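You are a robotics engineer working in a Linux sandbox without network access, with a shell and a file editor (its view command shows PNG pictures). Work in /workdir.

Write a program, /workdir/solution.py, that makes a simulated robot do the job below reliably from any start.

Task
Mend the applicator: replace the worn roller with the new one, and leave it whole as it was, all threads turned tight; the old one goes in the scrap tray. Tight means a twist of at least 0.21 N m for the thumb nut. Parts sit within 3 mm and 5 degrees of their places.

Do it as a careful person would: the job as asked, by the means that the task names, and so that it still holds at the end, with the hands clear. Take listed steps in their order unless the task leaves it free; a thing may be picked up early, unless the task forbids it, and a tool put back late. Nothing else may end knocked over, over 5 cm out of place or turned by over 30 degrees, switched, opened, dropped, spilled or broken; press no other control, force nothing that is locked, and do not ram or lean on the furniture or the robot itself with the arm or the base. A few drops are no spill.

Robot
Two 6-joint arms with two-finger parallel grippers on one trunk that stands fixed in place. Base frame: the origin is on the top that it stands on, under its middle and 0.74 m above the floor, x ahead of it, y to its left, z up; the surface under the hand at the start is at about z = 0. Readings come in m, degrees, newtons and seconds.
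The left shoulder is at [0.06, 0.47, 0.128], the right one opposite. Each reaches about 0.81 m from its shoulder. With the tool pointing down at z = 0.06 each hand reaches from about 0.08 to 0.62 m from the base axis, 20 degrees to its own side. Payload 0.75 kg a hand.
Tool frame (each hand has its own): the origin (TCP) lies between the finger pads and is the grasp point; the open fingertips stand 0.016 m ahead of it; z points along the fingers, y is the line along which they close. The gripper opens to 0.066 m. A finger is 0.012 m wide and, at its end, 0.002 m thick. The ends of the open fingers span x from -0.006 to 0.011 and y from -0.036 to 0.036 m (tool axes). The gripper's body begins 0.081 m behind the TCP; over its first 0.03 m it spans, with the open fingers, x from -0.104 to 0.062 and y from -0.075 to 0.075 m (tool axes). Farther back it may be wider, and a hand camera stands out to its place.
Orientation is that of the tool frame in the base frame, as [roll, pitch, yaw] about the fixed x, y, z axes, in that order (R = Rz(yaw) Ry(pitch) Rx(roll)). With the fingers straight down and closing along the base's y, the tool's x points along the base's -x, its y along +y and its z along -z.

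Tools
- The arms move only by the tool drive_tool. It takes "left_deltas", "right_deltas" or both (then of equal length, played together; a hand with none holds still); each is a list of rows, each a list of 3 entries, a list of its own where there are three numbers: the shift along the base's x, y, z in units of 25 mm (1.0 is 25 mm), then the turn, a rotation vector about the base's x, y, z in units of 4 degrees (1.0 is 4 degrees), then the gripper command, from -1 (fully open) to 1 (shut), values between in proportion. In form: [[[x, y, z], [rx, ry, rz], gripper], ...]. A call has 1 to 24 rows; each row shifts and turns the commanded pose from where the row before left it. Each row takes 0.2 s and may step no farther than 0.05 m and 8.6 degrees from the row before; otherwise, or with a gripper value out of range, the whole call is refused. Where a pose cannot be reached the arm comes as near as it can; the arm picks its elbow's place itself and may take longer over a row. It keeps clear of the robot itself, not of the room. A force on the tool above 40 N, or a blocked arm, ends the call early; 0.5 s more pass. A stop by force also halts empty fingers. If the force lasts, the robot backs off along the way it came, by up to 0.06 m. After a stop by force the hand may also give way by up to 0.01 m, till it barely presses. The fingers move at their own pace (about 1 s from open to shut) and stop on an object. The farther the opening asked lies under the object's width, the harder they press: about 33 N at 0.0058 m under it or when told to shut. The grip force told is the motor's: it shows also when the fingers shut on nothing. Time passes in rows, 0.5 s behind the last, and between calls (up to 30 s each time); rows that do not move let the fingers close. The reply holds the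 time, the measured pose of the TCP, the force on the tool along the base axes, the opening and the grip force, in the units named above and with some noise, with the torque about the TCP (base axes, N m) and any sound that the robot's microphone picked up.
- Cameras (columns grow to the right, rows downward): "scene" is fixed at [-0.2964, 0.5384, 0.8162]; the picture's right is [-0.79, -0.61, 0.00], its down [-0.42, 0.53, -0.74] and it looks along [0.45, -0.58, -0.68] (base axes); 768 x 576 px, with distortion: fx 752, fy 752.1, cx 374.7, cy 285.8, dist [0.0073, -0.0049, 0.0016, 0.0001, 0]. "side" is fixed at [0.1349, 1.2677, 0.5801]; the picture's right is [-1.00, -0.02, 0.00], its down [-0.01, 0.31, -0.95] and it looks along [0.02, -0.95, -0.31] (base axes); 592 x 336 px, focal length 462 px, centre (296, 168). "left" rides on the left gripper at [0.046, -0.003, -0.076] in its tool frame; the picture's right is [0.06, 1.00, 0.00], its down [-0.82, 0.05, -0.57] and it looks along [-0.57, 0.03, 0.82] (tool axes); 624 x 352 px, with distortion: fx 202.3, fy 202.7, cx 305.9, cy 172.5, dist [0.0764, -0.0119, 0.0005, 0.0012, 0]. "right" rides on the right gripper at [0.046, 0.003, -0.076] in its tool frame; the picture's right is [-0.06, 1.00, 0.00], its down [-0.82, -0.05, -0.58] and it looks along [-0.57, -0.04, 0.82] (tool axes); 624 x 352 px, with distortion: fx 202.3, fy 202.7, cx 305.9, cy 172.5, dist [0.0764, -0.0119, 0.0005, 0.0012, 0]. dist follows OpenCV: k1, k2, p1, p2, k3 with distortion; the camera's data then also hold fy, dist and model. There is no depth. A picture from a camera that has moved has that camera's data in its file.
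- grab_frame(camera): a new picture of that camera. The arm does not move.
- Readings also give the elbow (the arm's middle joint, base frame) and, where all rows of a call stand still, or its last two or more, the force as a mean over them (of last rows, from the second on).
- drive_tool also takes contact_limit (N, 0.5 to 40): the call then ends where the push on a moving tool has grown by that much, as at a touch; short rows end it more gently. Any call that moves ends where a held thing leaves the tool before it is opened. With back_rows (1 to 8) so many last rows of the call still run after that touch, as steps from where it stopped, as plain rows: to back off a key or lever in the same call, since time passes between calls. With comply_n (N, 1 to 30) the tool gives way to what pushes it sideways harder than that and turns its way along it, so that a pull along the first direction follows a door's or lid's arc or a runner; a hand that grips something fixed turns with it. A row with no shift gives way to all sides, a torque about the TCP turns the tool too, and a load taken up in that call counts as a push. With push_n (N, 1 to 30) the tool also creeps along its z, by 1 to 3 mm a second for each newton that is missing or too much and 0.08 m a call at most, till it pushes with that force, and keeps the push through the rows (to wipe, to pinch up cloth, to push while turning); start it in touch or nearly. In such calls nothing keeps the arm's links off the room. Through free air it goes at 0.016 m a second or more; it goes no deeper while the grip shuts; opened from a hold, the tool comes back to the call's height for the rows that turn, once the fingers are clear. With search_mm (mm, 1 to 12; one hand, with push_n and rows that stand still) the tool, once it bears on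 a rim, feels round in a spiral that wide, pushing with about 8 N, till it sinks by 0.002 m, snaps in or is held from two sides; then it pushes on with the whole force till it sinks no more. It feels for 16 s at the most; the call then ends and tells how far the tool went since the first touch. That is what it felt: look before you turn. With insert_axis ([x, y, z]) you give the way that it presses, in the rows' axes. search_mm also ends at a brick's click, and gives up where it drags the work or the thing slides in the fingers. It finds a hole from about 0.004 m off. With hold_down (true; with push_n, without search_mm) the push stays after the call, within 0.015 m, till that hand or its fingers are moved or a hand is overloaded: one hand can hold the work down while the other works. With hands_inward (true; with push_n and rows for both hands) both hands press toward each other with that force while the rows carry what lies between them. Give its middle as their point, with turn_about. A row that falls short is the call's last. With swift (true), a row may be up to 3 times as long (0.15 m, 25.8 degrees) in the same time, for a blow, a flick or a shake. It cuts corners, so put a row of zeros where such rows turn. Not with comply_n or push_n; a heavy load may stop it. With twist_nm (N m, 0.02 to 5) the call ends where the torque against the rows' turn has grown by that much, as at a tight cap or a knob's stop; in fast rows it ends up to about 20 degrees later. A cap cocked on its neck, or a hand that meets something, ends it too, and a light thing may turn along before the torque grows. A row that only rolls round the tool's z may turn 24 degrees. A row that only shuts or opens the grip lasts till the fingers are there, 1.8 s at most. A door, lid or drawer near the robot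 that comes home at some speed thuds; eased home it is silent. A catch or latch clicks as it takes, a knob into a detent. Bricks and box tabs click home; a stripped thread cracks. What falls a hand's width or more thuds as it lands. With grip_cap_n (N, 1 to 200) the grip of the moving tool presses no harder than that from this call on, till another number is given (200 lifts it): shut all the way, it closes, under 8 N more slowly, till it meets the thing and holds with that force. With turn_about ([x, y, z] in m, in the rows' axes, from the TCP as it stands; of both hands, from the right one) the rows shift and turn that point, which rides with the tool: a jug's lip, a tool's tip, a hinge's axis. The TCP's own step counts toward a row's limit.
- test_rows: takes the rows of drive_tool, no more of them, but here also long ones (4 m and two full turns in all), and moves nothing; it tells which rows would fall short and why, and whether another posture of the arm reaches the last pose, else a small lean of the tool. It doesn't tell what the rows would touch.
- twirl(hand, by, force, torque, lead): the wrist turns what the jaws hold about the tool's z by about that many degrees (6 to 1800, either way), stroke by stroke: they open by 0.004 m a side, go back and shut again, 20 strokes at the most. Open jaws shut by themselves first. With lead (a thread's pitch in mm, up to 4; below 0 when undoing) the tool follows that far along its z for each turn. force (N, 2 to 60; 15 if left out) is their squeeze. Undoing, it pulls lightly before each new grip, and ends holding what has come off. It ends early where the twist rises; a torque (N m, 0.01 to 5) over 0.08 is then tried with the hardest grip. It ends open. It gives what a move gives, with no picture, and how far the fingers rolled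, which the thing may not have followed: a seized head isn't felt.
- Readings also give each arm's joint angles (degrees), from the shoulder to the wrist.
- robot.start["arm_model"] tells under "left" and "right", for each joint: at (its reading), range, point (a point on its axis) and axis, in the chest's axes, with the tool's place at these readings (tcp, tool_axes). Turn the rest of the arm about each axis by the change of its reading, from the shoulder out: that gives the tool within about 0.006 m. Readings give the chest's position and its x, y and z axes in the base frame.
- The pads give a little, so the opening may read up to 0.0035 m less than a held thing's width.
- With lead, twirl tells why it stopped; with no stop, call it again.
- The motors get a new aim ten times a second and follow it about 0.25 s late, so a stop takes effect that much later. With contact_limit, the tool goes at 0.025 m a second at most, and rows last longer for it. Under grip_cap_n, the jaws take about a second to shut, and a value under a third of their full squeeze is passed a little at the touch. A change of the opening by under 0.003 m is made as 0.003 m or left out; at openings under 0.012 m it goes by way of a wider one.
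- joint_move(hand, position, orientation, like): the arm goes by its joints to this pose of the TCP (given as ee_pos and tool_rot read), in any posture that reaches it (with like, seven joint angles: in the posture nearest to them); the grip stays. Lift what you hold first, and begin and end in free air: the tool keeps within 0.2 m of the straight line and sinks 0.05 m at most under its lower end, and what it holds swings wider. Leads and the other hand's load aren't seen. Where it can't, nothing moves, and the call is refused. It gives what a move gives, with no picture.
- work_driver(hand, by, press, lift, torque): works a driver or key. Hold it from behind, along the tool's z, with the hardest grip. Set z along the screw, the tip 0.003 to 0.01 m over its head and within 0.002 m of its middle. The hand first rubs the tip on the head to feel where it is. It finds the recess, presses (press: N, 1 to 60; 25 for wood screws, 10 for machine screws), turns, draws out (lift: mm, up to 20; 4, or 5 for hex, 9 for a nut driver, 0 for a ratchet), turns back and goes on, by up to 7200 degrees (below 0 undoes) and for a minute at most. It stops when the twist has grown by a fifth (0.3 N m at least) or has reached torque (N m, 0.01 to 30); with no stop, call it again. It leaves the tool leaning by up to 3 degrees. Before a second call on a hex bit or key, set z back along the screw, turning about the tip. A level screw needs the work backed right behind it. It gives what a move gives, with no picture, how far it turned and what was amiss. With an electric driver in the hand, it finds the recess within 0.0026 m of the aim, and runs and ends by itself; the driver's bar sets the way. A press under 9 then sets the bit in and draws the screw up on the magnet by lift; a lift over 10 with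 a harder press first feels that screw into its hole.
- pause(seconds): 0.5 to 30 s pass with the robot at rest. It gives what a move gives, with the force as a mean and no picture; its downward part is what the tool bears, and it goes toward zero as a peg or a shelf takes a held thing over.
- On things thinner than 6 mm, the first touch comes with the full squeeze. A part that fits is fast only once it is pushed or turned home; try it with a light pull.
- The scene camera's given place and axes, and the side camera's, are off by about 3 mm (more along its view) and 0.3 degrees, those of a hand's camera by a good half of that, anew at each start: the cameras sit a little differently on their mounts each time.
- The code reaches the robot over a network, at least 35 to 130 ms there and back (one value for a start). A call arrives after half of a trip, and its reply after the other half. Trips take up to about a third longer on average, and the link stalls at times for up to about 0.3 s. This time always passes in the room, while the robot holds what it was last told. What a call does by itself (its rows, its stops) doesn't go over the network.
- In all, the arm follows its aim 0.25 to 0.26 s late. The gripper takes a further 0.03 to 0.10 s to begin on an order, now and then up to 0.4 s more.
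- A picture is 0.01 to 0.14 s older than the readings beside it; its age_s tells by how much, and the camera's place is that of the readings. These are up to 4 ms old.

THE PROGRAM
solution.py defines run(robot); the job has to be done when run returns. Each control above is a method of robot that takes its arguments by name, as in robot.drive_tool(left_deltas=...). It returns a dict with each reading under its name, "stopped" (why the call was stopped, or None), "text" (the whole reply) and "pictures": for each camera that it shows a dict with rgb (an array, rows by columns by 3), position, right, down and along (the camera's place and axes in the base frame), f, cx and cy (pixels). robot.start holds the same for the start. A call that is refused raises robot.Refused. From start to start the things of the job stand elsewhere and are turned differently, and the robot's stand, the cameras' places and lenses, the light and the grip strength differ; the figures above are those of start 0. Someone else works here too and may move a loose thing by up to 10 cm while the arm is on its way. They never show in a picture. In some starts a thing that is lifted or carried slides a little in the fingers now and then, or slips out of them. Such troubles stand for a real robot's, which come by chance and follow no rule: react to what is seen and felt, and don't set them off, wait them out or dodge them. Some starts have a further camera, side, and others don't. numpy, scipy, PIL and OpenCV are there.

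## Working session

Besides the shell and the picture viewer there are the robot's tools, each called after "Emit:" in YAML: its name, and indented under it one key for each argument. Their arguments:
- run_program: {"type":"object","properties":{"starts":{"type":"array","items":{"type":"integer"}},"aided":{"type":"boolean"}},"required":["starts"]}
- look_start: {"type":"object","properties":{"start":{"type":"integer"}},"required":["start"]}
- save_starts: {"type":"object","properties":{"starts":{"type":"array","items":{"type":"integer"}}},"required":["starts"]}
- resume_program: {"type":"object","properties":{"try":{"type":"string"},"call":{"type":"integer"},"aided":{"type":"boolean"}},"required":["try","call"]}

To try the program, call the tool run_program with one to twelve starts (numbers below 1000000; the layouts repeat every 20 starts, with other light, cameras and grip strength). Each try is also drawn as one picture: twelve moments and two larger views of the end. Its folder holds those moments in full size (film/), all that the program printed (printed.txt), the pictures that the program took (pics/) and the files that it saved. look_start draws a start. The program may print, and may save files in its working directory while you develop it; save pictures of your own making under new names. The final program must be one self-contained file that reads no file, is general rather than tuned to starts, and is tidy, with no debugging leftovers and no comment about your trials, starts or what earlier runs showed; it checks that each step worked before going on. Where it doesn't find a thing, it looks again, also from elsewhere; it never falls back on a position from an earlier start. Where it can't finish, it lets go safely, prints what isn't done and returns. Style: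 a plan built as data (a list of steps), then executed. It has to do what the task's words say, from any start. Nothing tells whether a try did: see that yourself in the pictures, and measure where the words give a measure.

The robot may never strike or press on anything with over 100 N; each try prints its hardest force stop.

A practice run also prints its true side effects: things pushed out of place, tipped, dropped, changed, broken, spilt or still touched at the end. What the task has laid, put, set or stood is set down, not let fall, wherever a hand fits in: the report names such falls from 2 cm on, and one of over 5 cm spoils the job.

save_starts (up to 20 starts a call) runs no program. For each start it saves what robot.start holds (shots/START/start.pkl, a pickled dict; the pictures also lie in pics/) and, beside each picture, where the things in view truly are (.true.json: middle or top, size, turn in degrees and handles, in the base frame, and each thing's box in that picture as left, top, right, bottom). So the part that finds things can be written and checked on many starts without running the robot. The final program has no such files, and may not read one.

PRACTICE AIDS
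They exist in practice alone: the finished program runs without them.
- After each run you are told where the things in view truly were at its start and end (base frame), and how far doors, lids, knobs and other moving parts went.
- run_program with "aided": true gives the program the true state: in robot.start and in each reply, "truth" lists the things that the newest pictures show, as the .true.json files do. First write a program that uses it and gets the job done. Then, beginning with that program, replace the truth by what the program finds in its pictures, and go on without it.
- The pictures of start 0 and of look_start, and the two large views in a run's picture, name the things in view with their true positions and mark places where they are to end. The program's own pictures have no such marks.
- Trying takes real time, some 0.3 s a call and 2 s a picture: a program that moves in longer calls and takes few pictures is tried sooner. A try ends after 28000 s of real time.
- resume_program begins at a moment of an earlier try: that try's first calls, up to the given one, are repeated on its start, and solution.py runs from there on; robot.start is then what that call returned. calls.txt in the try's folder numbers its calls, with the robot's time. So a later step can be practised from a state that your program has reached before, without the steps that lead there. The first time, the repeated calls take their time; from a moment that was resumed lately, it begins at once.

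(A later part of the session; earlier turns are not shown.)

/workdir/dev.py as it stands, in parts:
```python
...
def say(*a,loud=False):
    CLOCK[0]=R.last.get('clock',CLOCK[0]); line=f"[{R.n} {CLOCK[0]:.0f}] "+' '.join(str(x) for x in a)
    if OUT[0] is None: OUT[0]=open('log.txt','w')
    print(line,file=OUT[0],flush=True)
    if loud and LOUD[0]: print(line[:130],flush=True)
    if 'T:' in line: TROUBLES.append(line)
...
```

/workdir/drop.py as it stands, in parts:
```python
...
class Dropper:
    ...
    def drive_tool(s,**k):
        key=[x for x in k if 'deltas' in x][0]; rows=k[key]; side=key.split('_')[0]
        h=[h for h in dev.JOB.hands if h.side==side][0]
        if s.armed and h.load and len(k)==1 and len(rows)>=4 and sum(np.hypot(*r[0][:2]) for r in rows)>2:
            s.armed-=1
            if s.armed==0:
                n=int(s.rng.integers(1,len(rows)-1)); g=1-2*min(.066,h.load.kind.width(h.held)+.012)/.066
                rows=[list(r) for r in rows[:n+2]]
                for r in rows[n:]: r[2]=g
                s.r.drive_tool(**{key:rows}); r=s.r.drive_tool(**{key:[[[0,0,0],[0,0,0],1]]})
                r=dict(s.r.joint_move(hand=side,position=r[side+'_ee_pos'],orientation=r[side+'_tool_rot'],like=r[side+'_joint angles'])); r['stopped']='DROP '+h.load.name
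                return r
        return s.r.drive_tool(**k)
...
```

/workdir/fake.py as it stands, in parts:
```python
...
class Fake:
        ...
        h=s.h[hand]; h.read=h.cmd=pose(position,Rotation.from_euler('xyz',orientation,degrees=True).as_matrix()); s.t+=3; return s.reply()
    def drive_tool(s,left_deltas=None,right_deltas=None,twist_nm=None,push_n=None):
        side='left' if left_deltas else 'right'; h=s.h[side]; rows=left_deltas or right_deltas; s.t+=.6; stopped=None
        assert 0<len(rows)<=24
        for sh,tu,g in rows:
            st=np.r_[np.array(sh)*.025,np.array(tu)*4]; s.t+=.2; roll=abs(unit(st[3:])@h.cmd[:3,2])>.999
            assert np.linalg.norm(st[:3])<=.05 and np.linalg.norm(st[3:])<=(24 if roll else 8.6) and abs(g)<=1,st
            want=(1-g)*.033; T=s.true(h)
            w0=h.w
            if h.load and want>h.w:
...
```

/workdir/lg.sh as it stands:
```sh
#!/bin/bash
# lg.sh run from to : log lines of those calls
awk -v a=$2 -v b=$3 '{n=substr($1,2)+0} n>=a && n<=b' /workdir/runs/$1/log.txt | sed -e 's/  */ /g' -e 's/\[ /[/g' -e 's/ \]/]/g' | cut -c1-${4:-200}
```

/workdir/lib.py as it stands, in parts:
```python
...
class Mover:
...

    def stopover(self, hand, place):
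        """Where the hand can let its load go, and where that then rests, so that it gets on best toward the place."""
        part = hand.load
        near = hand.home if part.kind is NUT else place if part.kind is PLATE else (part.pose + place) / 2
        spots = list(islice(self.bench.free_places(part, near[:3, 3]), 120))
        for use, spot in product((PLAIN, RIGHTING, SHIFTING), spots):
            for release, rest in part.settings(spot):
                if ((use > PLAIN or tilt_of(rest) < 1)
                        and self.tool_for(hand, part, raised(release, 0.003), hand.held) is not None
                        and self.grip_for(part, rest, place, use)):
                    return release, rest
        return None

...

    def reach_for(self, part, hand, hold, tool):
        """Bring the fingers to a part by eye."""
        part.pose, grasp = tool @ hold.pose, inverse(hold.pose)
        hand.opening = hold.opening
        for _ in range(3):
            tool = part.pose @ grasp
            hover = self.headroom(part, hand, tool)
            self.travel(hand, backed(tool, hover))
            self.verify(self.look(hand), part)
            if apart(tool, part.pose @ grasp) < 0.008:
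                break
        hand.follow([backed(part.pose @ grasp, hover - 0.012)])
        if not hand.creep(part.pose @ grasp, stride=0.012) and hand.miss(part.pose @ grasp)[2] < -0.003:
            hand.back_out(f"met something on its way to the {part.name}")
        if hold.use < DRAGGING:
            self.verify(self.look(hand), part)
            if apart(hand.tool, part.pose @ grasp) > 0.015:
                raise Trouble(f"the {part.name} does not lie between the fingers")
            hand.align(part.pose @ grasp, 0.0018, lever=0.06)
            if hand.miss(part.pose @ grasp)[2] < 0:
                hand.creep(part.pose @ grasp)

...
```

Emit:
run_program:
  starts: [40,41,42,43,44,45,46,47,48,49,50,51]
  aided: true

```text
start 40: the program ran to its end; ended at 1488 s after 674 calls; force stops 0; side effects: wj roller on the floor; picture: runs/017_start40/film.png
truly, at the start (base frame, m): side plate middle [0.18, -0.15, 0.083], turned -90.0 degrees; roller middle [0.18, -0.09, 0.047], turned -90.0 degrees; brass guide middle [0.18, -0.15, 0.047], turned -90.0 degrees; roller middle [0.332, 0.112, 0.028], turned 179.0 degrees; thumb nut middle [0.18, -0.035, 0.097], turned -90.0 degrees; thumb nut middle [0.18, -0.265, 0.097], turned -90.0 degrees; worn roller middle [0.18, -0.21, 0.047], turned -90.0 degrees; scrap tray top [0.2, 0.215, 0.004], turned -90.0 degrees; taped stock carton middle [0.53, 0.36, 0.05], turned -92.0 degrees; leaflet middle [0.507, -0.101, 0.133], turned -82.0 degrees; scrap tray middle [0.2, 0.215, 0.018], turned -90.0 degrees; taped stock carton middle [0.53, -0.66, 0.065], turned -88.0 degrees
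truly, at the end (base frame, m): side plate middle [-0.016, -0.148, 0.005], turned -45.0 degrees; roller middle [0.18, -0.09, 0.047], turned -90.0 degrees; brass guide middle [0.18, -0.15, 0.047], turned -90.0 degrees; roller middle [-0.304, -0.136, -0.712], turned 48.0 degrees; thumb nut middle [0.31, -0.422, 0.009], turned 82.0 degrees; thumb nut middle [0.284, -0.361, 0.009], turned -98.0 degrees; worn roller middle [0.069, -0.108, 0.028], turned 154.0 degrees; scrap tray top [0.2, 0.215, 0.004], turned -90.0 degrees; scrap tray middle [0.2, 0.215, 0.018], turned -90.0 degrees; taped stock carton middle [0.53, 0.36, 0.05], turned -92.0 degrees; leaflet middle [0.507, -0.101, 0.133], turned -82.0 degrees
[157 242] DONE cpu 16
ok new roller 187-266 t111 cpu16 tr1
FAIL new roller 266-670 t1106 cpu372 tr12

start 41: the program ran to its end; ended at 1149 s after 798 calls; force stops 7, the hardest at 47 N; side effects: wj roller worn was dropped, not set down; picture: runs/017_start41/film.png
truly, at the start (base frame, m): side plate middle [0.18, -0.15, 0.083], turned -90.0 degrees; roller middle [0.18, -0.09, 0.047], turned -90.0 degrees; brass guide middle [0.18, -0.15, 0.047], turned -90.0 degrees; roller middle [0.069, -0.233, 0.028], turned 70.0 degrees; thumb nut middle [0.18, -0.035, 0.097], turned -90.0 degrees; thumb nut middle [0.18, -0.265, 0.097], turned -90.0 degrees; worn roller middle [0.18, -0.21, 0.047], turned -90.0 degrees; scrap tray top [0.24, 0.128, 0.004], turned 109.0 degrees; taped stock carton middle [0.53, 0.36, 0.05], turned -92.0 degrees; leaflet middle [0.482, -0.044, 0.133], turned -96.0 degrees; taped stock carton middle [0.53, -0.66, 0.065], turned -88.0 degrees; scrap tray middle [0.24, 0.128, 0.018], turned 109.0 degrees
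truly, at the end (base frame, m): side plate middle [0.038, -0.138, 0.005], turned 60.0 degrees; roller middle [0.18, -0.09, 0.047], turned -90.0 degrees; brass guide middle [0.18, -0.15, 0.047], turned -90.0 degrees; roller middle [0.301, -0.442, 0.02], turned 89.0 degrees; thumb nut middle [0.051, -0.262, 0.012], turned 137.0 degrees; thumb nut middle [0.278, -0.366, 0.009], turned -100.0 degrees; worn roller middle [0.088, -0.197, 0.028], turned 27.0 degrees; scrap tray top [0.24, 0.128, 0.004], turned 109.0 degrees; scrap tray middle [0.24, 0.128, 0.018], turned 109.0 degrees; taped stock carton middle [0.53, 0.36, 0.05], turned -92.0 degrees; leaflet middle [0.482, -0.044, 0.133], turned -96.0 degrees; white sock roll middle [-0.06, -0.61, 0.031], turned -79.0 degrees
[164 246] DONE cpu 18
ok new roller 195-329 t189 cpu34 tr2
FAIL new roller 329-464 t168 cpu21 tr12
ok second nut 464-596 t190 cpu38 tr3
ok worn roller 596-680 t110 cpu23 tr2
ok worn roller 680-788 t215 cpu77 tr5

start 42: the program ran to its end; ended at 1200 s after 778 calls; force stops 0; side effects: none; picture: runs/017_start42/film.png
truly, at the start (base frame, m): side plate middle [0.18, -0.15, 0.083], turned -90.0 degrees; roller middle [0.18, -0.09, 0.047], turned -90.0 degrees; brass guide middle [0.18, -0.15, 0.047], turned -90.0 degrees; roller middle [0.247, 0.054, 0.028], turned 32.0 degrees; thumb nut middle [0.18, -0.035, 0.097], turned -90.0 degrees; thumb nut middle [0.18, -0.265, 0.097], turned -90.0 degrees; worn roller middle [0.18, -0.21, 0.047], turned -90.0 degrees; scrap tray top [0.2, 0.215, 0.004], turned -90.0 degrees; leaflet middle [0.496, -0.083, 0.133], turned -95.0 degrees; scrap tray middle [0.2, 0.215, 0.018], turned -90.0 degrees
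truly, at the end (base frame, m): side plate middle [0.087, -0.168, 0.005], turned -90.0 degrees; roller middle [0.18, -0.09, 0.047], turned -94.0 degrees; brass guide middle [0.18, -0.15, 0.047], turned -90.0 degrees; roller middle [0.247, 0.054, 0.028], turned 32.0 degrees; thumb nut middle [0.292, -0.372, 0.009], turned -128.0 degrees; thumb nut middle [0.077, -0.345, 0.012], turned 56.0 degrees; worn roller middle [-0.008, -0.168, 0.028], turned -3.0 degrees; scrap tray top [0.2, 0.215, 0.004], turned -90.0 degrees; scrap tray middle [0.2, 0.215, 0.018], turned -90.0 degrees; taped stock carton middle [0.53, 0.36, 0.05], turned -92.0 degrees; leaflet middle [0.496, -0.083, 0.133], turned -95.0 degrees; taped stock carton middle [0.53, -0.66, 0.065], turned -88.0 degrees
[162 239] DONE cpu 17
ok first nut 192-285 t140 cpu37 tr2
ok side plate 285-333 t73 cpu22 tr1
FAIL first nut 333-639 t522 cpu185 tr12
ok second nut 639-770 t196 cpu52 tr2

start 43: the program ran to its end; ended at 1119 s after 804 calls; force stops 0; side effects: none; picture: runs/017_start43/film.png
truly, at the start (base frame, m): side plate middle [0.18, -0.15, 0.083], turned -90.0 degrees; roller middle [0.18, -0.09, 0.047], turned -90.0 degrees; brass guide middle [0.18, -0.15, 0.047], turned -90.0 degrees; roller middle [0.072, -0.067, 0.028], turned -106.0 degrees; thumb nut middle [0.18, -0.035, 0.097], turned -90.0 degrees; thumb nut middle [0.18, -0.265, 0.097], turned -90.0 degrees; worn roller middle [0.18, -0.21, 0.047], turned -90.0 degrees; scrap tray top [0.193, 0.175, 0.004], turned 100.0 degrees; leaflet middle [0.542, -0.207, 0.133], turned -86.0 degrees; taped stock carton middle [0.53, 0.36, 0.05], turned -92.0 degrees; taped stock carton middle [0.53, -0.66, 0.065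], turned -88.0 degrees; scrap tray middle [0.193, 0.175, 0.018], turned 100.0 degrees
truly, at the end (base frame, m): side plate middle [-0.017, -0.194, 0.005], turned -61.0 degrees; roller middle [0.18, -0.09, 0.047], turned -90.0 degrees; brass guide middle [0.18, -0.15, 0.047], turned -90.0 degrees; roller middle [0.081, -0.219, 0.028], turned 140.0 degrees; thumb nut middle [0.308, -0.423, 0.009], turned -97.0 degrees; thumb nut middle [0.272, -0.361, 0.014], turned 0.0 degrees; worn roller middle [0.081, -0.147, 0.028], turned -84.0 degrees; scrap tray top [0.193, 0.175, 0.004], turned 100.0 degrees; scrap tray middle [0.193, 0.175, 0.018], turned 100.0 degrees; taped stock carton middle [0.53, 0.36, 0.05], turned -92.0 degrees
[151 234] DONE cpu 17
ok side plate 182-266 t139 cpu35 tr1
FAIL first nut 266-487 t295 cpu40 tr12
ok side plate 487-553 t93 cpu14 tr2
ok new roller 553-606 t76 cpu12 tr1
ok new roller 606-657 t75 cpu15 tr1
ok side plate 657-714 t73 cpu11 tr1
ok new roller 714-790 t101 cpu19 tr1

start 44: the program ran to its end; ended at 1150 s after 843 calls; force stops 8, the hardest at 46 N; side effects: none; picture: runs/017_start44/film.png
truly, at the start (base frame, m): side plate middle [0.18, -0.15, 0.083], turned -90.0 degrees; roller middle [0.18, -0.09, 0.047], turned -90.0 degrees; brass guide middle [0.18, -0.15, 0.047], turned -90.0 degrees; roller middle [0.086, 0.009, 0.028], turned -77.0 degrees; thumb nut middle [0.18, -0.035, 0.097], turned -90.0 degrees; thumb nut middle [0.18, -0.265, 0.097], turned -90.0 degrees; worn roller middle [0.18, -0.21, 0.047], turned -90.0 degrees; scrap tray top [0.187, 0.175, 0.004], turned -80.0 degrees; taped stock carton middle [0.53, 0.36, 0.05], turned -92.0 degrees; leaflet middle [0.531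, -0.267, 0.133], turned -85.0 degrees; scrap tray middle [0.187, 0.175, 0.018], turned -80.0 degrees
truly, at the end (base frame, m): side plate middle [0.099, -0.167, 0.005], turned -90.0 degrees; roller middle [0.18, -0.09, 0.047], turned -90.0 degrees; brass guide middle [0.18, -0.15, 0.047], turned -90.0 degrees; roller middle [0.027, -0.214, 0.028], turned -125.0 degrees; thumb nut middle [0.3, -0.431, 0.009], turned -109.0 degrees; thumb nut middle [0.275, -0.351, 0.009], turned 82.0 degrees; worn roller middle [0.027, -0.13, 0.028], turned -113.0 degrees; scrap tray top [0.187, 0.175, 0.004], turned -80.0 degrees; scrap tray middle [0.187, 0.175, 0.018], turned -80.0 degrees; leaflet middle [0.538, -0.265, 0.133], turned -83.0 degrees; taped stock carton middle [0.53, 0.36, 0.05], turned -92.0 degrees; taped stock carton middle [0.53, -0.66, 0.065], turned -88.0 degrees
[156 242] DONE cpu 17
ok new roller 186-308 t198 cpu39 tr4
ok side plate 308-492 t237 cpu48 tr7
ok first nut 492-546 t83 cpu14 tr1
ok second nut 546-637 t126 cpu18 tr4
FAIL first nut 637-833 t237 cpu31 tr12

start 45: the program ran to its end; ended at 3094 s after 1017 calls; force stops 0; side effects: none; picture: runs/017_start45/film.png
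truly, at the start (base frame, m): side plate middle [0.18, -0.15, 0.083], turned -90.0 degrees; roller middle [0.18, -0.09, 0.047], turned -90.0 degrees; brass guide middle [0.18, -0.15, 0.047], turned -90.0 degrees; roller middle [0.078, -0.25, 0.028], turned -67.0 degrees; thumb nut middle [0.18, -0.035, 0.097], turned -90.0 degrees; thumb nut middle [0.18, -0.265, 0.097], turned -90.0 degrees; worn roller middle [0.18, -0.21, 0.047], turned -90.0 degrees; scrap tray top [0.2, 0.215, 0.004], turned -90.0 degrees; leaflet middle [0.477, -0.075, 0.133], turned -83.0 degrees; scrap tray middle [0.2, 0.215, 0.018], turned -90.0 degrees
truly, at the end (base frame, m): side plate middle [0.099, -0.175, 0.061], turned -84.0 degrees; roller middle [0.18, -0.09, 0.047], turned -88.0 degrees; brass guide middle [0.18, -0.15, 0.047], turned -90.0 degrees; roller middle [0.08, -0.104, 0.028], turned -109.0 degrees; thumb nut middle [0.054, -0.179, 0.009], turned -98.0 degrees; thumb nut middle [0.281, -0.369, 0.009], turned -99.0 degrees; worn roller middle [0.101, -0.19, 0.028], turned -114.0 degrees; scrap tray top [0.2, 0.215, 0.004], turned -90.0 degrees; scrap tray middle [0.2, 0.215, 0.018], turned -90.0 degrees; taped stock carton middle [0.53, 0.36, 0.05], turned -92.0 degrees; leaflet middle [0.477, -0.075, 0.133], turned -83.0 degrees
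[172 281] DONE cpu 33
ok worn roller 203-263 t90 cpu22 tr1
ok side plate 263-316 t75 cpu9 tr1
ok new roller 316-426 t157 cpu20 tr1
FAIL side plate 426-1009 t2463 cpu1303 tr12

start 46: the program ran to its end; ended at 1734 s after 854 calls; force stops 0; side effects: none; picture: runs/017_start46/film.png
truly, at the start (base frame, m): side plate middle [0.18, -0.15, 0.083], turned -90.0 degrees; roller middle [0.18, -0.09, 0.047], turned -90.0 degrees; brass guide middle [0.18, -0.15, 0.047], turned -90.0 degrees; roller middle [0.083, -0.213, 0.028], turned 70.0 degrees; thumb nut middle [0.18, -0.035, 0.097], turned -90.0 degrees; thumb nut middle [0.18, -0.265, 0.097], turned -90.0 degrees; worn roller middle [0.18, -0.21, 0.047], turned -90.0 degrees; scrap tray top [0.2, 0.215, 0.004], turned -90.0 degrees; leaflet middle [0.53, -0.178, 0.133], turned -77.0 degrees; taped stock carton middle [0.53, 0.36, 0.05], turned -92.0 degrees; scrap tray middle [0.2, 0.215, 0.018], turned -90.0 degrees
truly, at the end (base frame, m): 
[179 275] DONE cpu 32
ok side plate 211-349 t234 cpu77 tr6
FAIL first nut 349-461 t176 cpu47 tr12
ok side plate 461-536 t92 cpu15 tr3
FAIL worn roller 536-594 t48 cpu2 tr12
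FAIL second nut 594-848 t880 cpu375 tr12

start 47: the program ran to its end; ended at 1151 s after 861 calls; force stops 4, the hardest at 40 N; side effects: none; picture: runs/017_start47/film.png
truly, at the start (base frame, m): side plate middle [0.18, -0.15, 0.083], turned -90.0 degrees; roller middle [0.18, -0.09, 0.047], turned -90.0 degrees; brass guide middle [0.18, -0.15, 0.047], turned -90.0 degrees; roller middle [0.16, 0.072, 0.028], turned -175.0 degrees; thumb nut middle [0.18, -0.035, 0.097], turned -90.0 degrees; thumb nut middle [0.18, -0.265, 0.097], turned -90.0 degrees; worn roller middle [0.18, -0.21, 0.047], turned -90.0 degrees; scrap tray top [0.2, 0.215, 0.004], turned -90.0 degrees; taped stock carton middle [0.53, 0.36, 0.05], turned -92.0 degrees; leaflet middle [0.448, -0.041, 0.133], turned -89.0 degrees; scrap tray middle [0.2, 0.215, 0.018], turned -90.0 degrees
truly, at the end (base frame, m): side plate middle [0.082, -0.192, 0.005], turned -90.0 degrees; roller middle [0.18, -0.09, 0.047], turned -90.0 degrees; brass guide middle [0.18, -0.15, 0.047], turned -90.0 degrees; roller middle [-0.002, -0.132, 0.028], turned -113.0 degrees; thumb nut middle [0.298, -0.443, 0.009], turned 18.0 degrees; thumb nut middle [0.287, -0.371, 0.009], turned -127.0 degrees; worn roller middle [-0.01, -0.223, 0.028], turned -160.0 degrees; scrap tray top [0.204, 0.225, 0.004], turned -95.0 degrees; scrap tray middle [0.204, 0.225, 0.018], turned -95.0 degrees; taped stock carton middle [0.53, 0.36, 0.05], turned -92.0 degrees
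[155 226] DONE cpu 18
ok first nut 186-298 t135 cpu19 tr2
ok new roller 298-411 t162 cpu24 tr3
ok second nut 411-506 t122 cpu17 tr7
ok worn roller 506-584 t115 cpu26 tr1
ok new roller 584-662 t109 cpu17 tr1
ok new roller 662-746 t115 cpu16 tr2
ok side plate 746-792 t56 cpu11 tr1
ok new roller 792-845 t81 cpu12 tr1

start 48: the program ran to its end; ended at 1261 s after 962 calls; force stops 7, the hardest at 56 N; side effects: wj roller was dropped, not set down; picture: runs/017_start48/film.png
truly, at the start (base frame, m): side plate middle [0.18, -0.15, 0.083], turned -90.0 degrees; roller middle [0.18, -0.09, 0.047], turned -90.0 degrees; brass guide middle [0.18, -0.15, 0.047], turned -90.0 degrees; roller middle [0.096, 0.014, 0.028], turned 87.0 degrees; thumb nut middle [0.18, -0.035, 0.097], turned -90.0 degrees; thumb nut middle [0.18, -0.265, 0.097], turned -90.0 degrees; worn roller middle [0.18, -0.21, 0.047], turned -90.0 degrees; scrap tray top [0.2, 0.215, 0.004], turned -90.0 degrees; taped stock carton middle [0.53, 0.36, 0.05], turned -92.0 degrees; leaflet middle [0.49, -0.171, 0.133], turned -84.0 degrees; scrap tray middle [0.2, 0.215, 0.018], turned -90.0 degrees; taped stock carton middle [0.53, -0.66, 0.065], turned -88.0 degrees
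truly, at the end (base frame, m): side plate middle [0.089, -0.155, 0.005], turned -90.0 degrees; roller middle [0.18, -0.09, 0.047], turned -90.0 degrees; brass guide middle [0.18, -0.15, 0.047], turned -90.0 degrees; roller middle [0.132, -0.349, 0.02], turned 89.0 degrees; thumb nut middle [0.164, -0.394, 0.009], turned -140.0 degrees; thumb nut middle [0.283, -0.37, 0.009], turned -23.0 degrees; worn roller middle [0.005, -0.156, 0.028], turned 37.0 degrees; scrap tray top [0.2, 0.215, 0.004], turned -90.0 degrees; scrap tray middle [0.2, 0.215, 0.018], turned -90.0 degrees; leaflet middle [0.49, -0.171, 0.133], turned -84.0 degrees; taped stock carton middle [0.53, 0.36, 0.05], turned -92.0 degrees; taped stock carton middle [0.53, -0.66, 0.065], turned -88.0 degrees
[157 239] DONE cpu 17
FAIL second nut 187-258 t123 cpu30 tr12
ok new roller 258-308 t60 cpu10 tr1
ok first nut 308-566 t320 cpu45 tr9
ok new roller 566-725 t167 cpu20 tr8
ok new roller 725-831 t142 cpu27 tr1
FAIL new roller 831-950 t182 cpu47 tr12

start 49: the program ran to its end; ended at 2016 s after 986 calls; force stops 0; side effects: wj roller on the floor; picture: runs/017_start49/film.png
truly, at the start (base frame, m): side plate middle [0.18, -0.15, 0.083], turned -90.0 degrees; roller middle [0.18, -0.09, 0.047], turned -90.0 degrees; brass guide middle [0.18, -0.15, 0.047], turned -90.0 degrees; roller middle [0.265, 0.058, 0.028], turned 141.0 degrees; thumb nut middle [0.18, -0.035, 0.097], turned -90.0 degrees; thumb nut middle [0.18, -0.265, 0.097], turned -90.0 degrees; worn roller middle [0.18, -0.21, 0.047], turned -90.0 degrees; scrap tray top [0.182, 0.184, 0.004], turned 12.0 degrees; leaflet middle [0.485, -0.157, 0.133], turned -74.0 degrees; taped stock carton middle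 [0.53, 0.36, 0.05], turned -92.0 degrees; scrap tray middle [0.182, 0.184, 0.018], turned 12.0 degrees
truly, at the end (base frame, m): side plate middle [0.096, -0.154, 0.005], turned -90.0 degrees; roller middle [0.18, -0.09, 0.047], turned -90.0 degrees; brass guide middle [0.18, -0.15, 0.047], turned -90.0 degrees; roller middle [-0.341, 0.335, -0.719], turned -142.0 degrees; thumb nut middle [0.3, -0.485, 0.009], turned -170.0 degrees; thumb nut middle [0.366, -0.389, 0.014], turned -128.0 degrees; worn roller middle [0.001, -0.158, 0.028], turned -94.0 degrees; scrap tray top [0.181, 0.185, 0.004], turned 12.0 degrees; scrap tray middle [0.181, 0.185, 0.018], turned 12.0 degrees; taped stock carton middle [0.53, 0.36, 0.05], turned -92.0 degrees; leaflet middle [0.485, -0.157, 0.133], turned -74.0 degrees; taped stock carton middle [0.53, -0.66, 0.065], turned -88.0 degrees
[164 238] DONE cpu 17
FAIL first nut 194-381 t274 cpu50 tr12
ok new roller 381-498 t152 cpu22 tr1
ok new roller 498-577 t106 cpu16 tr1
FAIL new roller 577-978 t1221 cpu506 tr12

start 50: the program ran to its end; ended at 1208 s after 792 calls; force stops 0; side effects: wj side plate was dropped, not set down; wj roller was dropped, not set down; picture: runs/017_start50/film.png
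truly, at the start (base frame, m): side plate middle [0.13, -0.15, 0.083], turned -90.0 degrees; roller middle [0.13, -0.09, 0.047], turned -90.0 degrees; brass guide middle [0.13, -0.15, 0.047], turned -90.0 degrees; roller middle [0.138, 0.098, 0.028], turned -102.0 degrees; thumb nut middle [0.13, -0.035, 0.097], turned -90.0 degrees; thumb nut middle [0.13, -0.265, 0.097], turned -90.0 degrees; worn roller middle [0.13, -0.21, 0.047], turned -90.0 degrees; scrap tray top [0.15, 0.215, 0.004], turned -90.0 degrees; taped stock carton middle [0.48, 0.36, 0.05], turned -92.0 degrees; leaflet middle [0.477, -0.107, 0.133], turned -81.0 degrees; taped stock carton middle [0.48, -0.66, 0.065], turned -88.0 degrees; scrap tray middle [0.15, 0.215, 0.018], turned -90.0 degrees
truly, at the end (base frame, m): side plate middle [-0.037, -0.186, 0.005], turned -60.0 degrees; roller middle [0.13, -0.09, 0.047], turned -90.0 degrees; brass guide middle [0.13, -0.15, 0.047], turned -90.0 degrees; roller middle [0.272, -0.398, 0.021], turned -38.0 degrees; thumb nut middle [0.19, -0.44, 0.012], turned 29.0 degrees; thumb nut middle [0.179, -0.412, 0.009], turned -37.0 degrees; worn roller middle [0.016, -0.114, 0.028], turned 97.0 degrees; scrap tray top [0.15, 0.215, 0.004], turned -90.0 degrees; scrap tray middle [0.15, 0.215, 0.018], turned -90.0 degrees; taped stock carton middle [0.48, 0.36, 0.05], turned -92.0 degrees; white sock roll middle [-0.11, -0.61, 0.031], turned -79.0 degrees
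[171 256] DONE cpu 17
[192 276] !! stopped in row 5 (right hand): the held thing left the tool; the commanded pose is now the measured one []
[192 278] T: pre: the worn roller slipped out of the fingers
ok new roller 228-313 t127 cpu20 tr1
FAIL new roller 313-518 t262 cpu34 tr12
FAIL second nut 518-641 t249 cpu57 tr12
ok side plate 641-697 t72 cpu11 tr1
ok side plate 697-782 t153 cpu49 tr1

start 51: the program ran to its end; ended at 1608 s after 1027 calls; force stops 1, the hardest at 42 N; side effects: wj roller worn was dropped, not set down; wj roller was dropped, not set down; wj side plate was dropped, not set down; picture: runs/017_start51/film.png
truly, at the start (base frame, m): side plate middle [0.18, -0.15, 0.083], turned -90.0 degrees; roller middle [0.18, -0.09, 0.047], turned -90.0 degrees; brass guide middle [0.18, -0.15, 0.047], turned -90.0 degrees; roller middle [0.105, 0.049, 0.028], turned -158.0 degrees; thumb nut middle [0.18, -0.035, 0.097], turned -90.0 degrees; thumb nut middle [0.18, -0.265, 0.097], turned -90.0 degrees; worn roller middle [0.18, -0.21, 0.047], turned -90.0 degrees; scrap tray top [0.2, 0.215, 0.004], turned -90.0 degrees; leaflet middle [0.477, -0.137, 0.133], turned -82.0 degrees; scrap tray middle [0.2, 0.215, 0.018], turned -90.0 degrees
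truly, at the end (base frame, m): side plate middle [0.09, 0.11, 0.005], turned -91.0 degrees; roller middle [0.181, -0.09, 0.047], turned -91.0 degrees; brass guide middle [0.18, -0.15, 0.047], turned -90.0 degrees; roller middle [0.067, -0.205, 0.028], turned 1.0 degrees; thumb nut middle [0.294, -0.442, 0.009], turned 68.0 degrees; thumb nut middle [0.281, -0.37, 0.009], turned -100.0 degrees; worn roller middle [0.057, -0.256, 0.021], turned -13.0 degrees; scrap tray top [0.2, 0.215, 0.004], turned -90.0 degrees; scrap tray middle [0.2, 0.215, 0.018], turned -90.0 degrees; taped stock carton middle [0.53, 0.36, 0.05], turned -92.0 degrees; leaflet middle [0.477, -0.137, 0.133], turned -82.0 degrees
[152 238] DONE cpu 17
ok side plate 183-232 t63 cpu9 tr1
ok side plate 232-279 t56 cpu7 tr1
ok side plate 279-361 t106 cpu18 tr3
ok new roller 361-437 t106 cpu18 tr1
ok side plate 437-572 t175 cpu20 tr4
ok new roller 572-648 t105 cpu17 tr1
ok second nut 648-698 t81 cpu17 tr1
FAIL worn roller 698-1011 t650 cpu169 tr12
```

```bash
cd /workdir; cat > tr.py <<'EOF'
import sys,re,glob,itertools
for f in sorted(glob.glob(f'/workdir/runs/{sys.argv[1]}*/log.txt')):
    blocks=re.split(r'(?=\[\d+ \d+\] === drop)',open(f).read())[1:]
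    for b in blocks:
        L=b.split('\n'); T=[(l.split()[0][1:],re.sub(r'the |first |second |new |worn |side |right |hand ','',l.split(': ',2)[-1])[:34]) for l in L if '] T:' in l]
        if len(T)>int(sys.argv[2]):
            g=[(k,list(v)) for k,v in itertools.groupby(T[1:],key=lambda t:t[1])]
            print(f.split('/')[-2][-2:],L[0].split('drop ')[1],T[0][0],'|',' | '.join(f"{v[0][0]} {k}"+(f' x{len(v)}' if len(v)>1 else '') for k,v in g))
EOF
python3 tr.py 017 1
```

```text
40 new roller 280 | 319 roller is nowhere to be seen x11
41 new roller 211 | 234 roller slipped out of fingers
41 new roller 344 | 351 can't reach its goal | 358 was stopped in row 14 (hand): arm  | 362 can't reach its goal x2 | 407 was stopped in row 1 (hand): force x7
41 second nut 478 | 498 can't reach its goal | 564 nut is not where it was
41 worn roller 609 | 644 roller is not where it was
41 worn roller 693 | 702 nut is not where it was | 711 roller is not where it was x2 | 749 roller slipped out of fingers
42 first nut 206 | 228 can't reach its goal
42 first nut 347 | 396 nut is nowhere to be seen | 426 nut is not where it was | 439 can't reach its goal x2 | 475 nut was hemmed in x7
42 second nut 653 | 708 nut is not where it was
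43 first nut 280 | 322 nut is not where it was x11
43 side plate 501 | 518 plate is not where it was
44 new roller 199 | 206 no could get at roller x2 | 217 can't reach its goal
44 side plate 322 | 333 roller is not where it was | 365 plate was hemmed in x5
44 second nut 560 | 570 can't reach its goal | 583 nut is not where it was | 600 missed nut
44 first nut 649 | 663 was stopped in row 1 (hand): force x8 | 728 can't reach its goal | 794 nut is not where it was x2
45 side plate 442 | 455 roller is not where it was | 506 roller is nowhere to be seen x10
46 side plate 225 | 236 roller is not where it was | 261 can't reach its goal | 268 plate slipped out of fingers | 274 fell short | 287 roller is not where it was
46 first nut 364 | 404 missed nut | 426 can't reach its goal | 428 it found no way there; nothing mov x9
46 side plate 462 | 481 plate slipped out of fingers x2
46 worn roller 550 | 552 it found no way there; nothing mov x11
46 second nut 595 | 597 can't reach its goal x5 | 613 nut is not where it was | 659 nut is nowhere to be seen x5
47 first nut 201 | 213 can't reach its goal
47 new roller 312 | 328 left can't reach its goal | 372 roller is not where it was
47 second nut 425 | 447 can't reach its goal | 450 was stopped in row 15 (hand): forc | 455 was stopped in row 3 (hand): force x3 | 470 nut slipped out of fingers
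47 new roller 676 | 715 can't reach its goal
48 second nut 198 | 208 can't reach its goal x2 | 222 no could get at nut | 227 can't reach its goal | 233 no could get at nut x7
48 first nut 322 | 343 missed nut | 360 nut is not where it was x7
48 new roller 583 | 600 was stopped in row 1 (hand): force x7
48 new roller 847 | 873 met something on its way to roller | 882 can't reach its goal x2 | 918 roller was hemmed in | 921 no could get at roller x7
49 first nut 207 | 224 nut is not where it was x8 | 346 can't reach its goal | 360 nut is not where it was x2
49 new roller 592 | 627 roller is nowhere to be seen x11
50 new roller 329 | 349 roller slipped out of fingers x2 | 457 can't reach its goal | 459 it found no way there; nothing mov x8
50 second nut 519 | 529 nut is not where it was | 550 nut slipped out of fingers | 579 can't reach its goal x9
51 side plate 291 | 311 roller is not where it was | 327 plate was hemmed in
51 side plate 459 | 481 was stopped in row 1 (hand): force | 491 met something on its way to plate | 536 plate was hemmed in
51 worn roller 712 | 742 roller is not where it was x11
```

```bash
cd /workdir; cat > why.py <<'EOF'
import sys,re,glob,numpy as np,dev
from lib import *
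for f in sorted(glob.glob(f'/workdir/runs/{sys.argv[1]}*/log.txt')):
    run=f.split('/')[-2]; L=open(f).read().split('\n')
    ns=[(int(l.split()[0][1:]),i) for i,l in enumerate(L) if '] T:' in l and ("can't reach" in l or 'fell short' in l)]
    if not ns: continue
    log=dev.log(run); last=''
    for n,i in ns:
        name,kw,r=log[n]; side='left' if 'left_deltas' in kw else 'right'
        t=[x for x in r['text'].split('\n') if 'reach' in x]; t=re.sub(r'.*out of reach','',t[0] if t else 'short')[:130]
        if t[:40]==last[:40]: continue
        last=t; prev=[l for l in L[max(0,i-3):i] if 'reach_for' in l or 'stopover' in l or 'recover' in l]
        print(run[-2:],n,t,'|',(np.array(r[side+'_ee_pos'])*1e3).round().astype(int),np.delete(np.array(r[side+'_joint angles']),2).round().astype(int),prev[-1].split('] ')[1][:75] if prev else '')
EOF
python3 why.py 017 | tr -s ' '
```

```text
Traceback (most recent call last):
  File "/workdir/why.py", line 7, in <module>
    log=dev.log(run); last=''
  File "/workdir/dev.py", line 115, in log
    return {e[0]:e[1:] for e in harness.load(run)}
                                ~~~~~~~~~~~~^^^^^
  File "/workdir/harness.py", line 6, in load
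    with open(os.path.join(run,'log.pkl'),'rb') as f:
         ~~~~^^^^^^^^^^^^^^^^^^^^^^^^^^^^^^^^^^
FileNotFoundError: [Errno 2] No such file or directory: '017_start41/log.pkl'
```

```bash
cd /workdir; sed -i "s#log=dev.log(run)#log=dev.log('runs/'+run)#" why.py; python3 why.py 017 | tr -s ' '
```

```text
Traceback (most recent call last):
  File "/workdir/why.py", line 13, in <module>
    print(run[-2:],n,t,'|',(np.array(r[side+'_ee_pos'])*1e3).round().astype(int),np.delete(np.array(r[side+'_joint angles']),2).round().astype(int),prev[-1].split('] ')[1][:75] if prev else '')
    ~~~~~^^^^^^^^^^^^^^^^^^^^^^^^^^^^^^^^^^^^^^^^^^^^^^^^^^^^^^^^^^^^^^^^^^^^^^^^^^^^^^^^^^^^^^^^^^^^^^^^^^^^^^^^^^^^^^^^^^^^^^^^^^^^^^^^^^^^^^^^^^^^^^^^^^^^^^^^^^^^^^^^^^^^^^^^^^^^^^^^^^^^^^^^
  File "/workdir/dev.py", line 16, in <lambda>
    lib.print=lambda *a:say(*[str(x).replace('Trouble in the step to','T:') for x in a],loud=True)
                        ~~~^^^^^^^^^^^^^^^^^^^^^^^^^^^^^^^^^^^^^^^^^^^^^^^^^^^^^^^^^^^^^^^^^^^^^^^
  File "/workdir/dev.py", line 11, in say
    CLOCK[0]=R.last.get('clock',CLOCK[0]); line=f"[{R.n} {CLOCK[0]:.0f}] "+' '.join(str(x) for x in a)
             ^^^^^^
AttributeError: 'NoneType' object has no attribute 'last'
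```

```bash
cd /workdir; python3 - <<'EOF'
s=open('dev.py').read()
s=s.replace("lib.print=lambda *a:say(","lib.__all__=[k for k in vars(lib) if not k.startswith('_')]\nlib.print=lambda *a:say(")
open('dev.py','w').write(s)
EOF
python3 why.py 017 | tr -s ' '
```

```text
41 351 , approached as far as the arm can: row 11 (row 11: the arm would meet the robot's body; short by 0.021 m and 0.0 degrees) | [ 41 -342 109] [ 50 -21 148 29 89 -146] reach_for new roller r use 1 cost 0.0158 open 0.052 lean 46 askew 0 tilt 8
42 228 , approached as far as the arm can: row 1 (row 1: the arm would meet the robot's body; short by 0.011 m and 3.0 degrees) | [ 224 -475 84] [ -44 -43 160 38 63 -120] 
44 217 , approached as far as the arm can: row 1 (row 1: the arm can't take that pose from this posture; short by 0.005 m and 1.0 degrees | [ 81 -63 77] [ 87 -1 135 -16 2 11] 
46 261 , approached as far as the arm can: row 1 (row 1: the arm would meet the robot's body; short by 0.005 m and 0.0 degrees) | [ 35 -298 38] [ 88 -34 161 14 39 -44] 
46 274 short | [-148 -151 175] [126 5 94 -5 81 90] recover
46 426 , approached as far as the arm can: row 23 (row 23: the arm would meet the robot's body; short by 0.007 m and 7.0 degrees) | [ 255 -444 195] [-81 -87 172 80 90 -63] stopover ([276.2, -376.6, 15.5], 30, 90) cpu 0.3
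47 213 , approached as far as the arm can: row 1 (row 1: the arm would meet the robot's body; short by 0.005 m and 1.0 degrees) | [ 218 -359 66] [ -10 -27 162 54 57 -125] 
48 208 , approached as far as the arm can: row 19 (row 19: the arm would meet the robot's body; short by 0.005 m and 0.0 degrees) | [ 159 -379 103] [ 63 -5 135 -13 95 163] reach_for second nut r use 1 cost 0.0038 open 0.053 lean 45 askew 0 tilt 0
49 346 , approached as far as the arm can: row 22 (row 22: the arm can't take that pose from this posture; short by 0.002 m and 6.0 degre | [ 357 -400 167] [ 11 -37 152 28 9 2] recover
50 457 , approached as far as the arm can: row 21 (row 21: joint 4 at its end (1 is at the shoulder); short by 0.005 m and 5.0 degrees) | [ 36 -191 192] [ 97 -47 165 -170 16 156] stopover ([56.0, -180.0, 0.0], 0, 0) cpu 0.3
```

```bash
cd /workdir; ./lg.sh 017_start44 652 667 210; echo; ./lg.sh 017_start48 586 603 210
```

```text
[654 936] creep True 4 miss [0.1 0. -0.7 0.1 -0.3 -0.1] r tool [268.8 -358.6 144.] yaw 65 lean 2.4 q6 -42 lag [3. 0.8 6.7] w 0.016 F [1.2 0.4 -2.5] T 0.03
[655 940] travel miss [1.3 0.5 6.1 0.7 -1.2 -0.2] r tool [267. -358.4 183.9] yaw -25 lean 1.4 q6 48 lag [1.3 0.5 6.] w 0.0659 F [1.3 -0.4 -2.7] T -0.02
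[656 940] sight r True 153 0.88 jump [0.1 0.1 -0.3 0. -0. -0.1]
[656 940] hunt first nut 0.87 loose [259.4 -348. 18.7] | true [255 -346 14] d [0.9 0.5 4.3] tilt 92.4/90 yaw 75.0
[657 946] travel miss [-0.4 -0.4 2.5 0.5 -0.4 0.2] r tool [251.1 -345.4 187.5] yaw 12 lean 0.7 q6 16 lag [-0.4 -0.3 2.4] w 0.0659 F [3. 1.7 0.2] T -0.03
[658 946] sight r True 280 0.96 jump [-0.2 0.1 0.3 0.1 0. 0.1]
[658 946] hunt first nut 0.92 loose [259.2 -348.1 18.7] | true [255 -346 14] d [0.7 0.4 4.2] tilt 92.9/90 yaw 75.0
[658 946] reach_for first nut r use 1 cost 0.0038 open 0.053 lean 48 askew 0 tilt 93
[659 950] travel miss [0.3 0.6 -1.3 0.5 -0.4 0.6] r tool [239. -343.6 78.6] yaw -15 lean 47.7 q6 123 lag [0.3 0.7 -1.3] w 0.0529 F [0.4 -0.5 3.2] T -0.1
[660 950] sight r True 105 0.91 jump [-0.1 -1.4 0.5 -0.2 -0.1 -0.3]
[660 950] confirm first nut True 65 0.84 ag 0.91 at [257.1 -347.9 17.1] d [-2.1 0.2 -1.6 -0.4 -1.2 1.3] | true [255 -346 14] d [-1.4 0.4 2.5] tilt 94.2/90 yaw 75.0
[663 953] !! stopped in row 1 (right hand): the force on the tool passed its limit at 42 N (the readings are from after the stop); the commanded pose is now the measured one []
[663 954] T: x: the right hand was stopped in row 1 (right hand): the force on the tool passed its limit at 42 N (the readings are from after the stop); the commanded pose is now the measured one
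[663 954] recover
[667 957] creep True 4 miss [0.1 0.9 -0.1 0.4 -0.2 0.3] r tool [235.7 -344.5 80.] yaw -16 lean 49.7 q6 130 lag [0.1 2.5 2.9] w 0.0529 F [0.1 0.5 -4.1] T 0.1
[667 957] reach_for first nut r use 1 cost 0.0158 open 0.041 lean 49 askew 0 tilt 94

[588 802] creep True 4 miss [-0.2 -0.4 0.2 0.3 0.1 0.] r tool [1.6 -238.5 163.] yaw 106 lean 5.4 q6 -5 lag [-1.5 2.1 6.6] w 0.016 F [0.7 0.6 -2.2] T -0.04
[589 806] travel miss [-0.8 1.5 6.4 1.7 0.5 0.] r tool [2.5 -240.9 183.6] yaw 16 lean 1.7 q6 85 lag [-0.8 1.5 6.2] w 0.0656 F [-0.4 1.2 -1.] T 0.0
[590 806] sight r True 596 0.97 jump [0.1 0.1 -0.5 -0.1 -0.2 0.2]
[590 806] hunt new roller 0.61 loose [-11.2 -270.3 16.6] | true [-19 -296 21] d [-2.4 -0.2 0.5] tilt 79.9/90 yaw 166.0
[591 814] travel miss [-0.9 -1.8 1.3 0.2 0.2 0.2] r tool [-18.4 -294.8 188.7] yaw 85 lean 0.3 q6 26 lag [-0.8 -1.8 1.2] w 0.0656 F [-0.2 2.8 0.9] T 0.0
[592 814] sight r True 351 0.99 jump [-0.4 -0.1 -0.4 -0.2 -0. 0.1]
[592 814] hunt new roller 0.8 loose [-11.3 -267.8 16.5] | true [-19 -296 21] d [-1.4 1.6 -3.3] tilt 87.6/90 yaw 166.0
[592 814] reach_for new roller r use 1 cost 0.0038 open 0.064 lean 47 askew 0 tilt 88
[594 822] travel miss [0. -0.3 -1.2 0.5 -0.1 0.1] r tool [-13.8 -277. 84.8] yaw -105 lean 47.9 q6 -166 lag [0. -0.4 -1.3] w 0.0656 F [0.1 0.8 0.6] T 0.01
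[595 822] sight r False 0 0.00 jump [0. 0. 0. 0. 0. 0.]
[595 822] confirm new roller True 104 0.99 ag 0.80 at [-25.8 -323.3 20.] d [-0.3 -1.4 1.1 2.1 -0.5 0.4] | true [-19 -296 21] d [-1.9 0.2 -1.2] tilt 90.3/90 yaw 166.0
[600 826] !! stopped in row 1 (right hand): the force on the tool passed its limit at 56 N (the readings are from after the stop); the commanded pose is now the measured one []
[600 826] T: x: the right hand was stopped in row 1 (right hand): the force on the tool passed its limit at 56 N (the readings are from after the stop); the commanded pose is now the measured one
[600 826] recover
```

```bash
cd /workdir; ./lg.sh 017_start41 396 412 210; echo; ./lg.sh 017_start47 444 470 190 | grep -v -E "sight|recover"; cat sh.py
```

```text
[396 568] creep True 3 miss [0.3 0.9 0.2 -0. 0.1 -0.3] r tool [295.8 -432. 26.] yaw -90 lean 29.9 q6 137 lag [1.4 0. 1.4] w 0.0556 F [0.6 0.5 2.] T -0.06
[398 570] creep False 2 miss [1.4 0.2 -21.1 0.3 0.1 0.5] r tool [294.7 -431.7 22.3] yaw -90 lean 30.2 q6 138 lag [3.8 1.3 -0.9] w 0.0556 F [-6.3 -1.8 13.3] T 0.08
[402 570] sight r False 0 0.00 jump [0. 0. 0. 0. 0. 0.]
[402 570] confirm new roller True 132 0.97 ag 0.96 at [266.7 -435.8 20.9] d [0.1 -3.7 -0.1 -0. -0.2 -0.5] | true [301 -442 20] d [0.4 -0.5 1.] tilt 89.8/90 yaw 89.0
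[402 570] reach_for new roller r use 1 cost 0.0038 open 0.064 lean 45 askew 0 tilt 90
[403 578] travel miss [0.3 1. 0.6 -0. -0.1 0.] r tool [312.5 -437.1 82.2] yaw -0 lean 44.9 q6 3 lag [0.3 1. 0.6] w 0.0655 F [1.1 0. 1.8] T -0.01
[404 578] sight r False 43 0.44 jump [0. 0. 0. 0. 0. 0.]
[404 578] confirm new roller True 105 0.85 ag 0.94 at [266.1 -435.5 21.7] d [-0.7 0.3 0.9 -0. 0.3 -0.2] | true [301 -442 20] d [-0.3 -0.3 1.7] tilt 90.1/90 yaw 89.0
[407 581] !! stopped in row 1 (right hand): the force on the tool passed its limit at 47 N (the readings are from after the stop); the commanded pose is now the measured one []
[407 582] T: x: the right hand was stopped in row 1 (right hand): the force on the tool passed its limit at 47 N (the readings are from after the stop); the commanded pose is now the measured one
[407 582] recover
[411 585] creep True 4 miss [-0.3 -0.5 -0.6 -0.1 -0.4 0.3] r tool [317.7 -431.9 99.] yaw -4 lean 43.0 q6 10 lag [0.7 2.1 5.4] w 0.0655 F [0.8 -0.2 -3.5] T 0.03
[411 585] reach_for new roller r use 1 cost 0.0038 open 0.064 lean 45 askew 0 tilt 90
[412 586] travel miss [-2.4 1. -4.6 -0.2 0.8 0.1] r tool [314.6 -437. 88.6] yaw -1 lean 44.3 q6 3 lag [-2.4 1. -4.5] w 0.0655 F [1.4 0.8 2.] T 0.05

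[444 596] take second nut foot [-8.7 0. 7.9] axis [39.1 -0.] r tool [290.9 -461.8 18.6] yaw 85 lean 55.5 q6 -160 lag [0.1 0.5 -0.1] w 0.0271 F [-0.8 -0.6 1.8] T 0.05
[446 597] creep True 2 miss [1.9 -1.1 0.2 -0.5 -1. 0.2] r tool [288.9 -460.6 26.3] yaw 85 lean 55.9 q6 -158 lag [3.5 -1.3 3.9] w 0.0271 F [0. 0.5 -4.5] T -0.1
[446 597] stopover ([291.5, -451.8, 15.5], 60, 90) cpu 0.3
[447 603] T: x: the right hand can't reach its goal
[448 604] swing right
[449 606] stopover ([300.5, -451.8, 15.5], 120, 90) cpu 0.3
[450 606] !! stopped in row 15 (right hand): the force on the tool passed its limit at 40 N (the readings are from after the stop); the commanded pose is now the measured one []
[450 610] T: x: the right hand was stopped in row 15 (right hand): the force on the tool passed its limit at 40 N (the readings are from after the stop); the commanded pose is now the measur
[454 613] creep True 4 miss [-0.7 0.6 -0.3 -0.1 -0.3 -0.1] r tool [301.6 -450.7 160.] yaw -60 lean 46.4 q6 37 lag [0.9 1.1 4.7] w 0.027 F [0.7 -0.5 -3.5] T -0.04
[454 613] stopover ([300.5, -451.8, 15.5], 120, 90) cpu 0.3
[455 613] !! stopped in row 3 (right hand): the force on the tool passed its limit at 40 N (the readings are from after the stop); the commanded pose is now the measured one []
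[455 615] T: x: the right hand was stopped in row 3 (right hand): the force on the tool passed its limit at 40 N (the readings are from after the stop); the commanded pose is now the measure
[459 618] creep True 4 miss [-0.4 -0.5 -1.1 -0.5 -0.3 0.1] r tool [302.4 -450.5 161.6] yaw -60 lean 46.4 q6 36 lag [1.5 1.9 4.8] w 0.027 F [-0.3 -0.3 -3.6] T 0.0
[459 618] stopover ([300.5, -451.8, 15.5], 120, 90) cpu 0.4
[460 618] !! stopped in row 3 (right hand): the force on the tool passed its limit at 40 N (the readings are from after the stop); the commanded pose is now the measured one []
[460 620] T: x: the right hand was stopped in row 3 (right hand): the force on the tool passed its limit at 40 N (the readings are from after the stop); the commanded pose is now the measure
[464 623] creep True 4 miss [-0.7 0.8 -0.6 0. -0.3 0.] r tool [303.9 -451.5 160.] yaw -60 lean 45.8 q6 36 lag [0.9 1.3 5.2] w 0.027 F [1.5 0.6 -3.7] T -0.07
[464 623] stopover ([300.5, -451.8, 15.5], 120, 90) cpu 0.4
[465 623] !! stopped in row 3 (right hand): the force on the tool passed its limit at 40 N (the readings are from after the stop); the commanded pose is now the measured one []
[465 624] T: x: the right hand was stopped in row 3 (right hand): the force on the tool passed its limit at 40 N (the readings are from after the stop); the commanded pose is now the measure
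[469 627] creep True 4 miss [0.2 0.3 -0.1 -0.2 -0.3 -0.3] r tool [303.3 -450.8 159.6] yaw -60 lean 46.2 q6 35 lag [1.5 0.6 6.3] w 0.027 F [0.6 0.5 -3.2] T -0.08
[469 627] stopover ([300.5, -451.8, 15.5], 120, 90) cpu 0.4
[470 627] !! stopped in row 3 (right hand): the held thing left the tool; the commanded pose is now the measured one ['heard: thud']
[470 629] T: x: the second nut slipped out of the fingers
import sys,dev,numpy as np,re
L=dev.log('runs/'+sys.argv[1])
for n in range(int(sys.argv[2]),int(sys.argv[3])+1):
    name,kw,r=L[n]
    if isinstance(r,str): print(n,name,'REFUSED',r); continue
    side='left' if 'left_deltas' in kw or kw.get('hand')=='left' else 'right'
    if name=='grab_frame': print(n,'pic',kw['camera']); continue
    rows=kw.get(side+'_deltas',[])
    d=(np.sum([x[0] for x in rows],0)*25).round(1) if rows else ''; t=(np.sum([x[1] for x in rows],0)*4).round(1) if rows else ''
    ex=' | '.join(l for l in r['text'].split('\n') if not re.match(r'(left_|right_|chest|clock)',l))
    print(n,side[0],len(rows),d,t,{k:v for k,v in kw.items() if 'deltas' not in k} or '','->',(np.array(r[side+'_ee_pos'])*1e3).round(1),r[side+'_tool_rot'],'q',np.delete(r[side+'_joint angles'],2).round(0),'F',r[side+'_force'],'w',r[side+'_width'],ex[:int(sys.argv[4]) if len(sys.argv)>4 else 150])
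```

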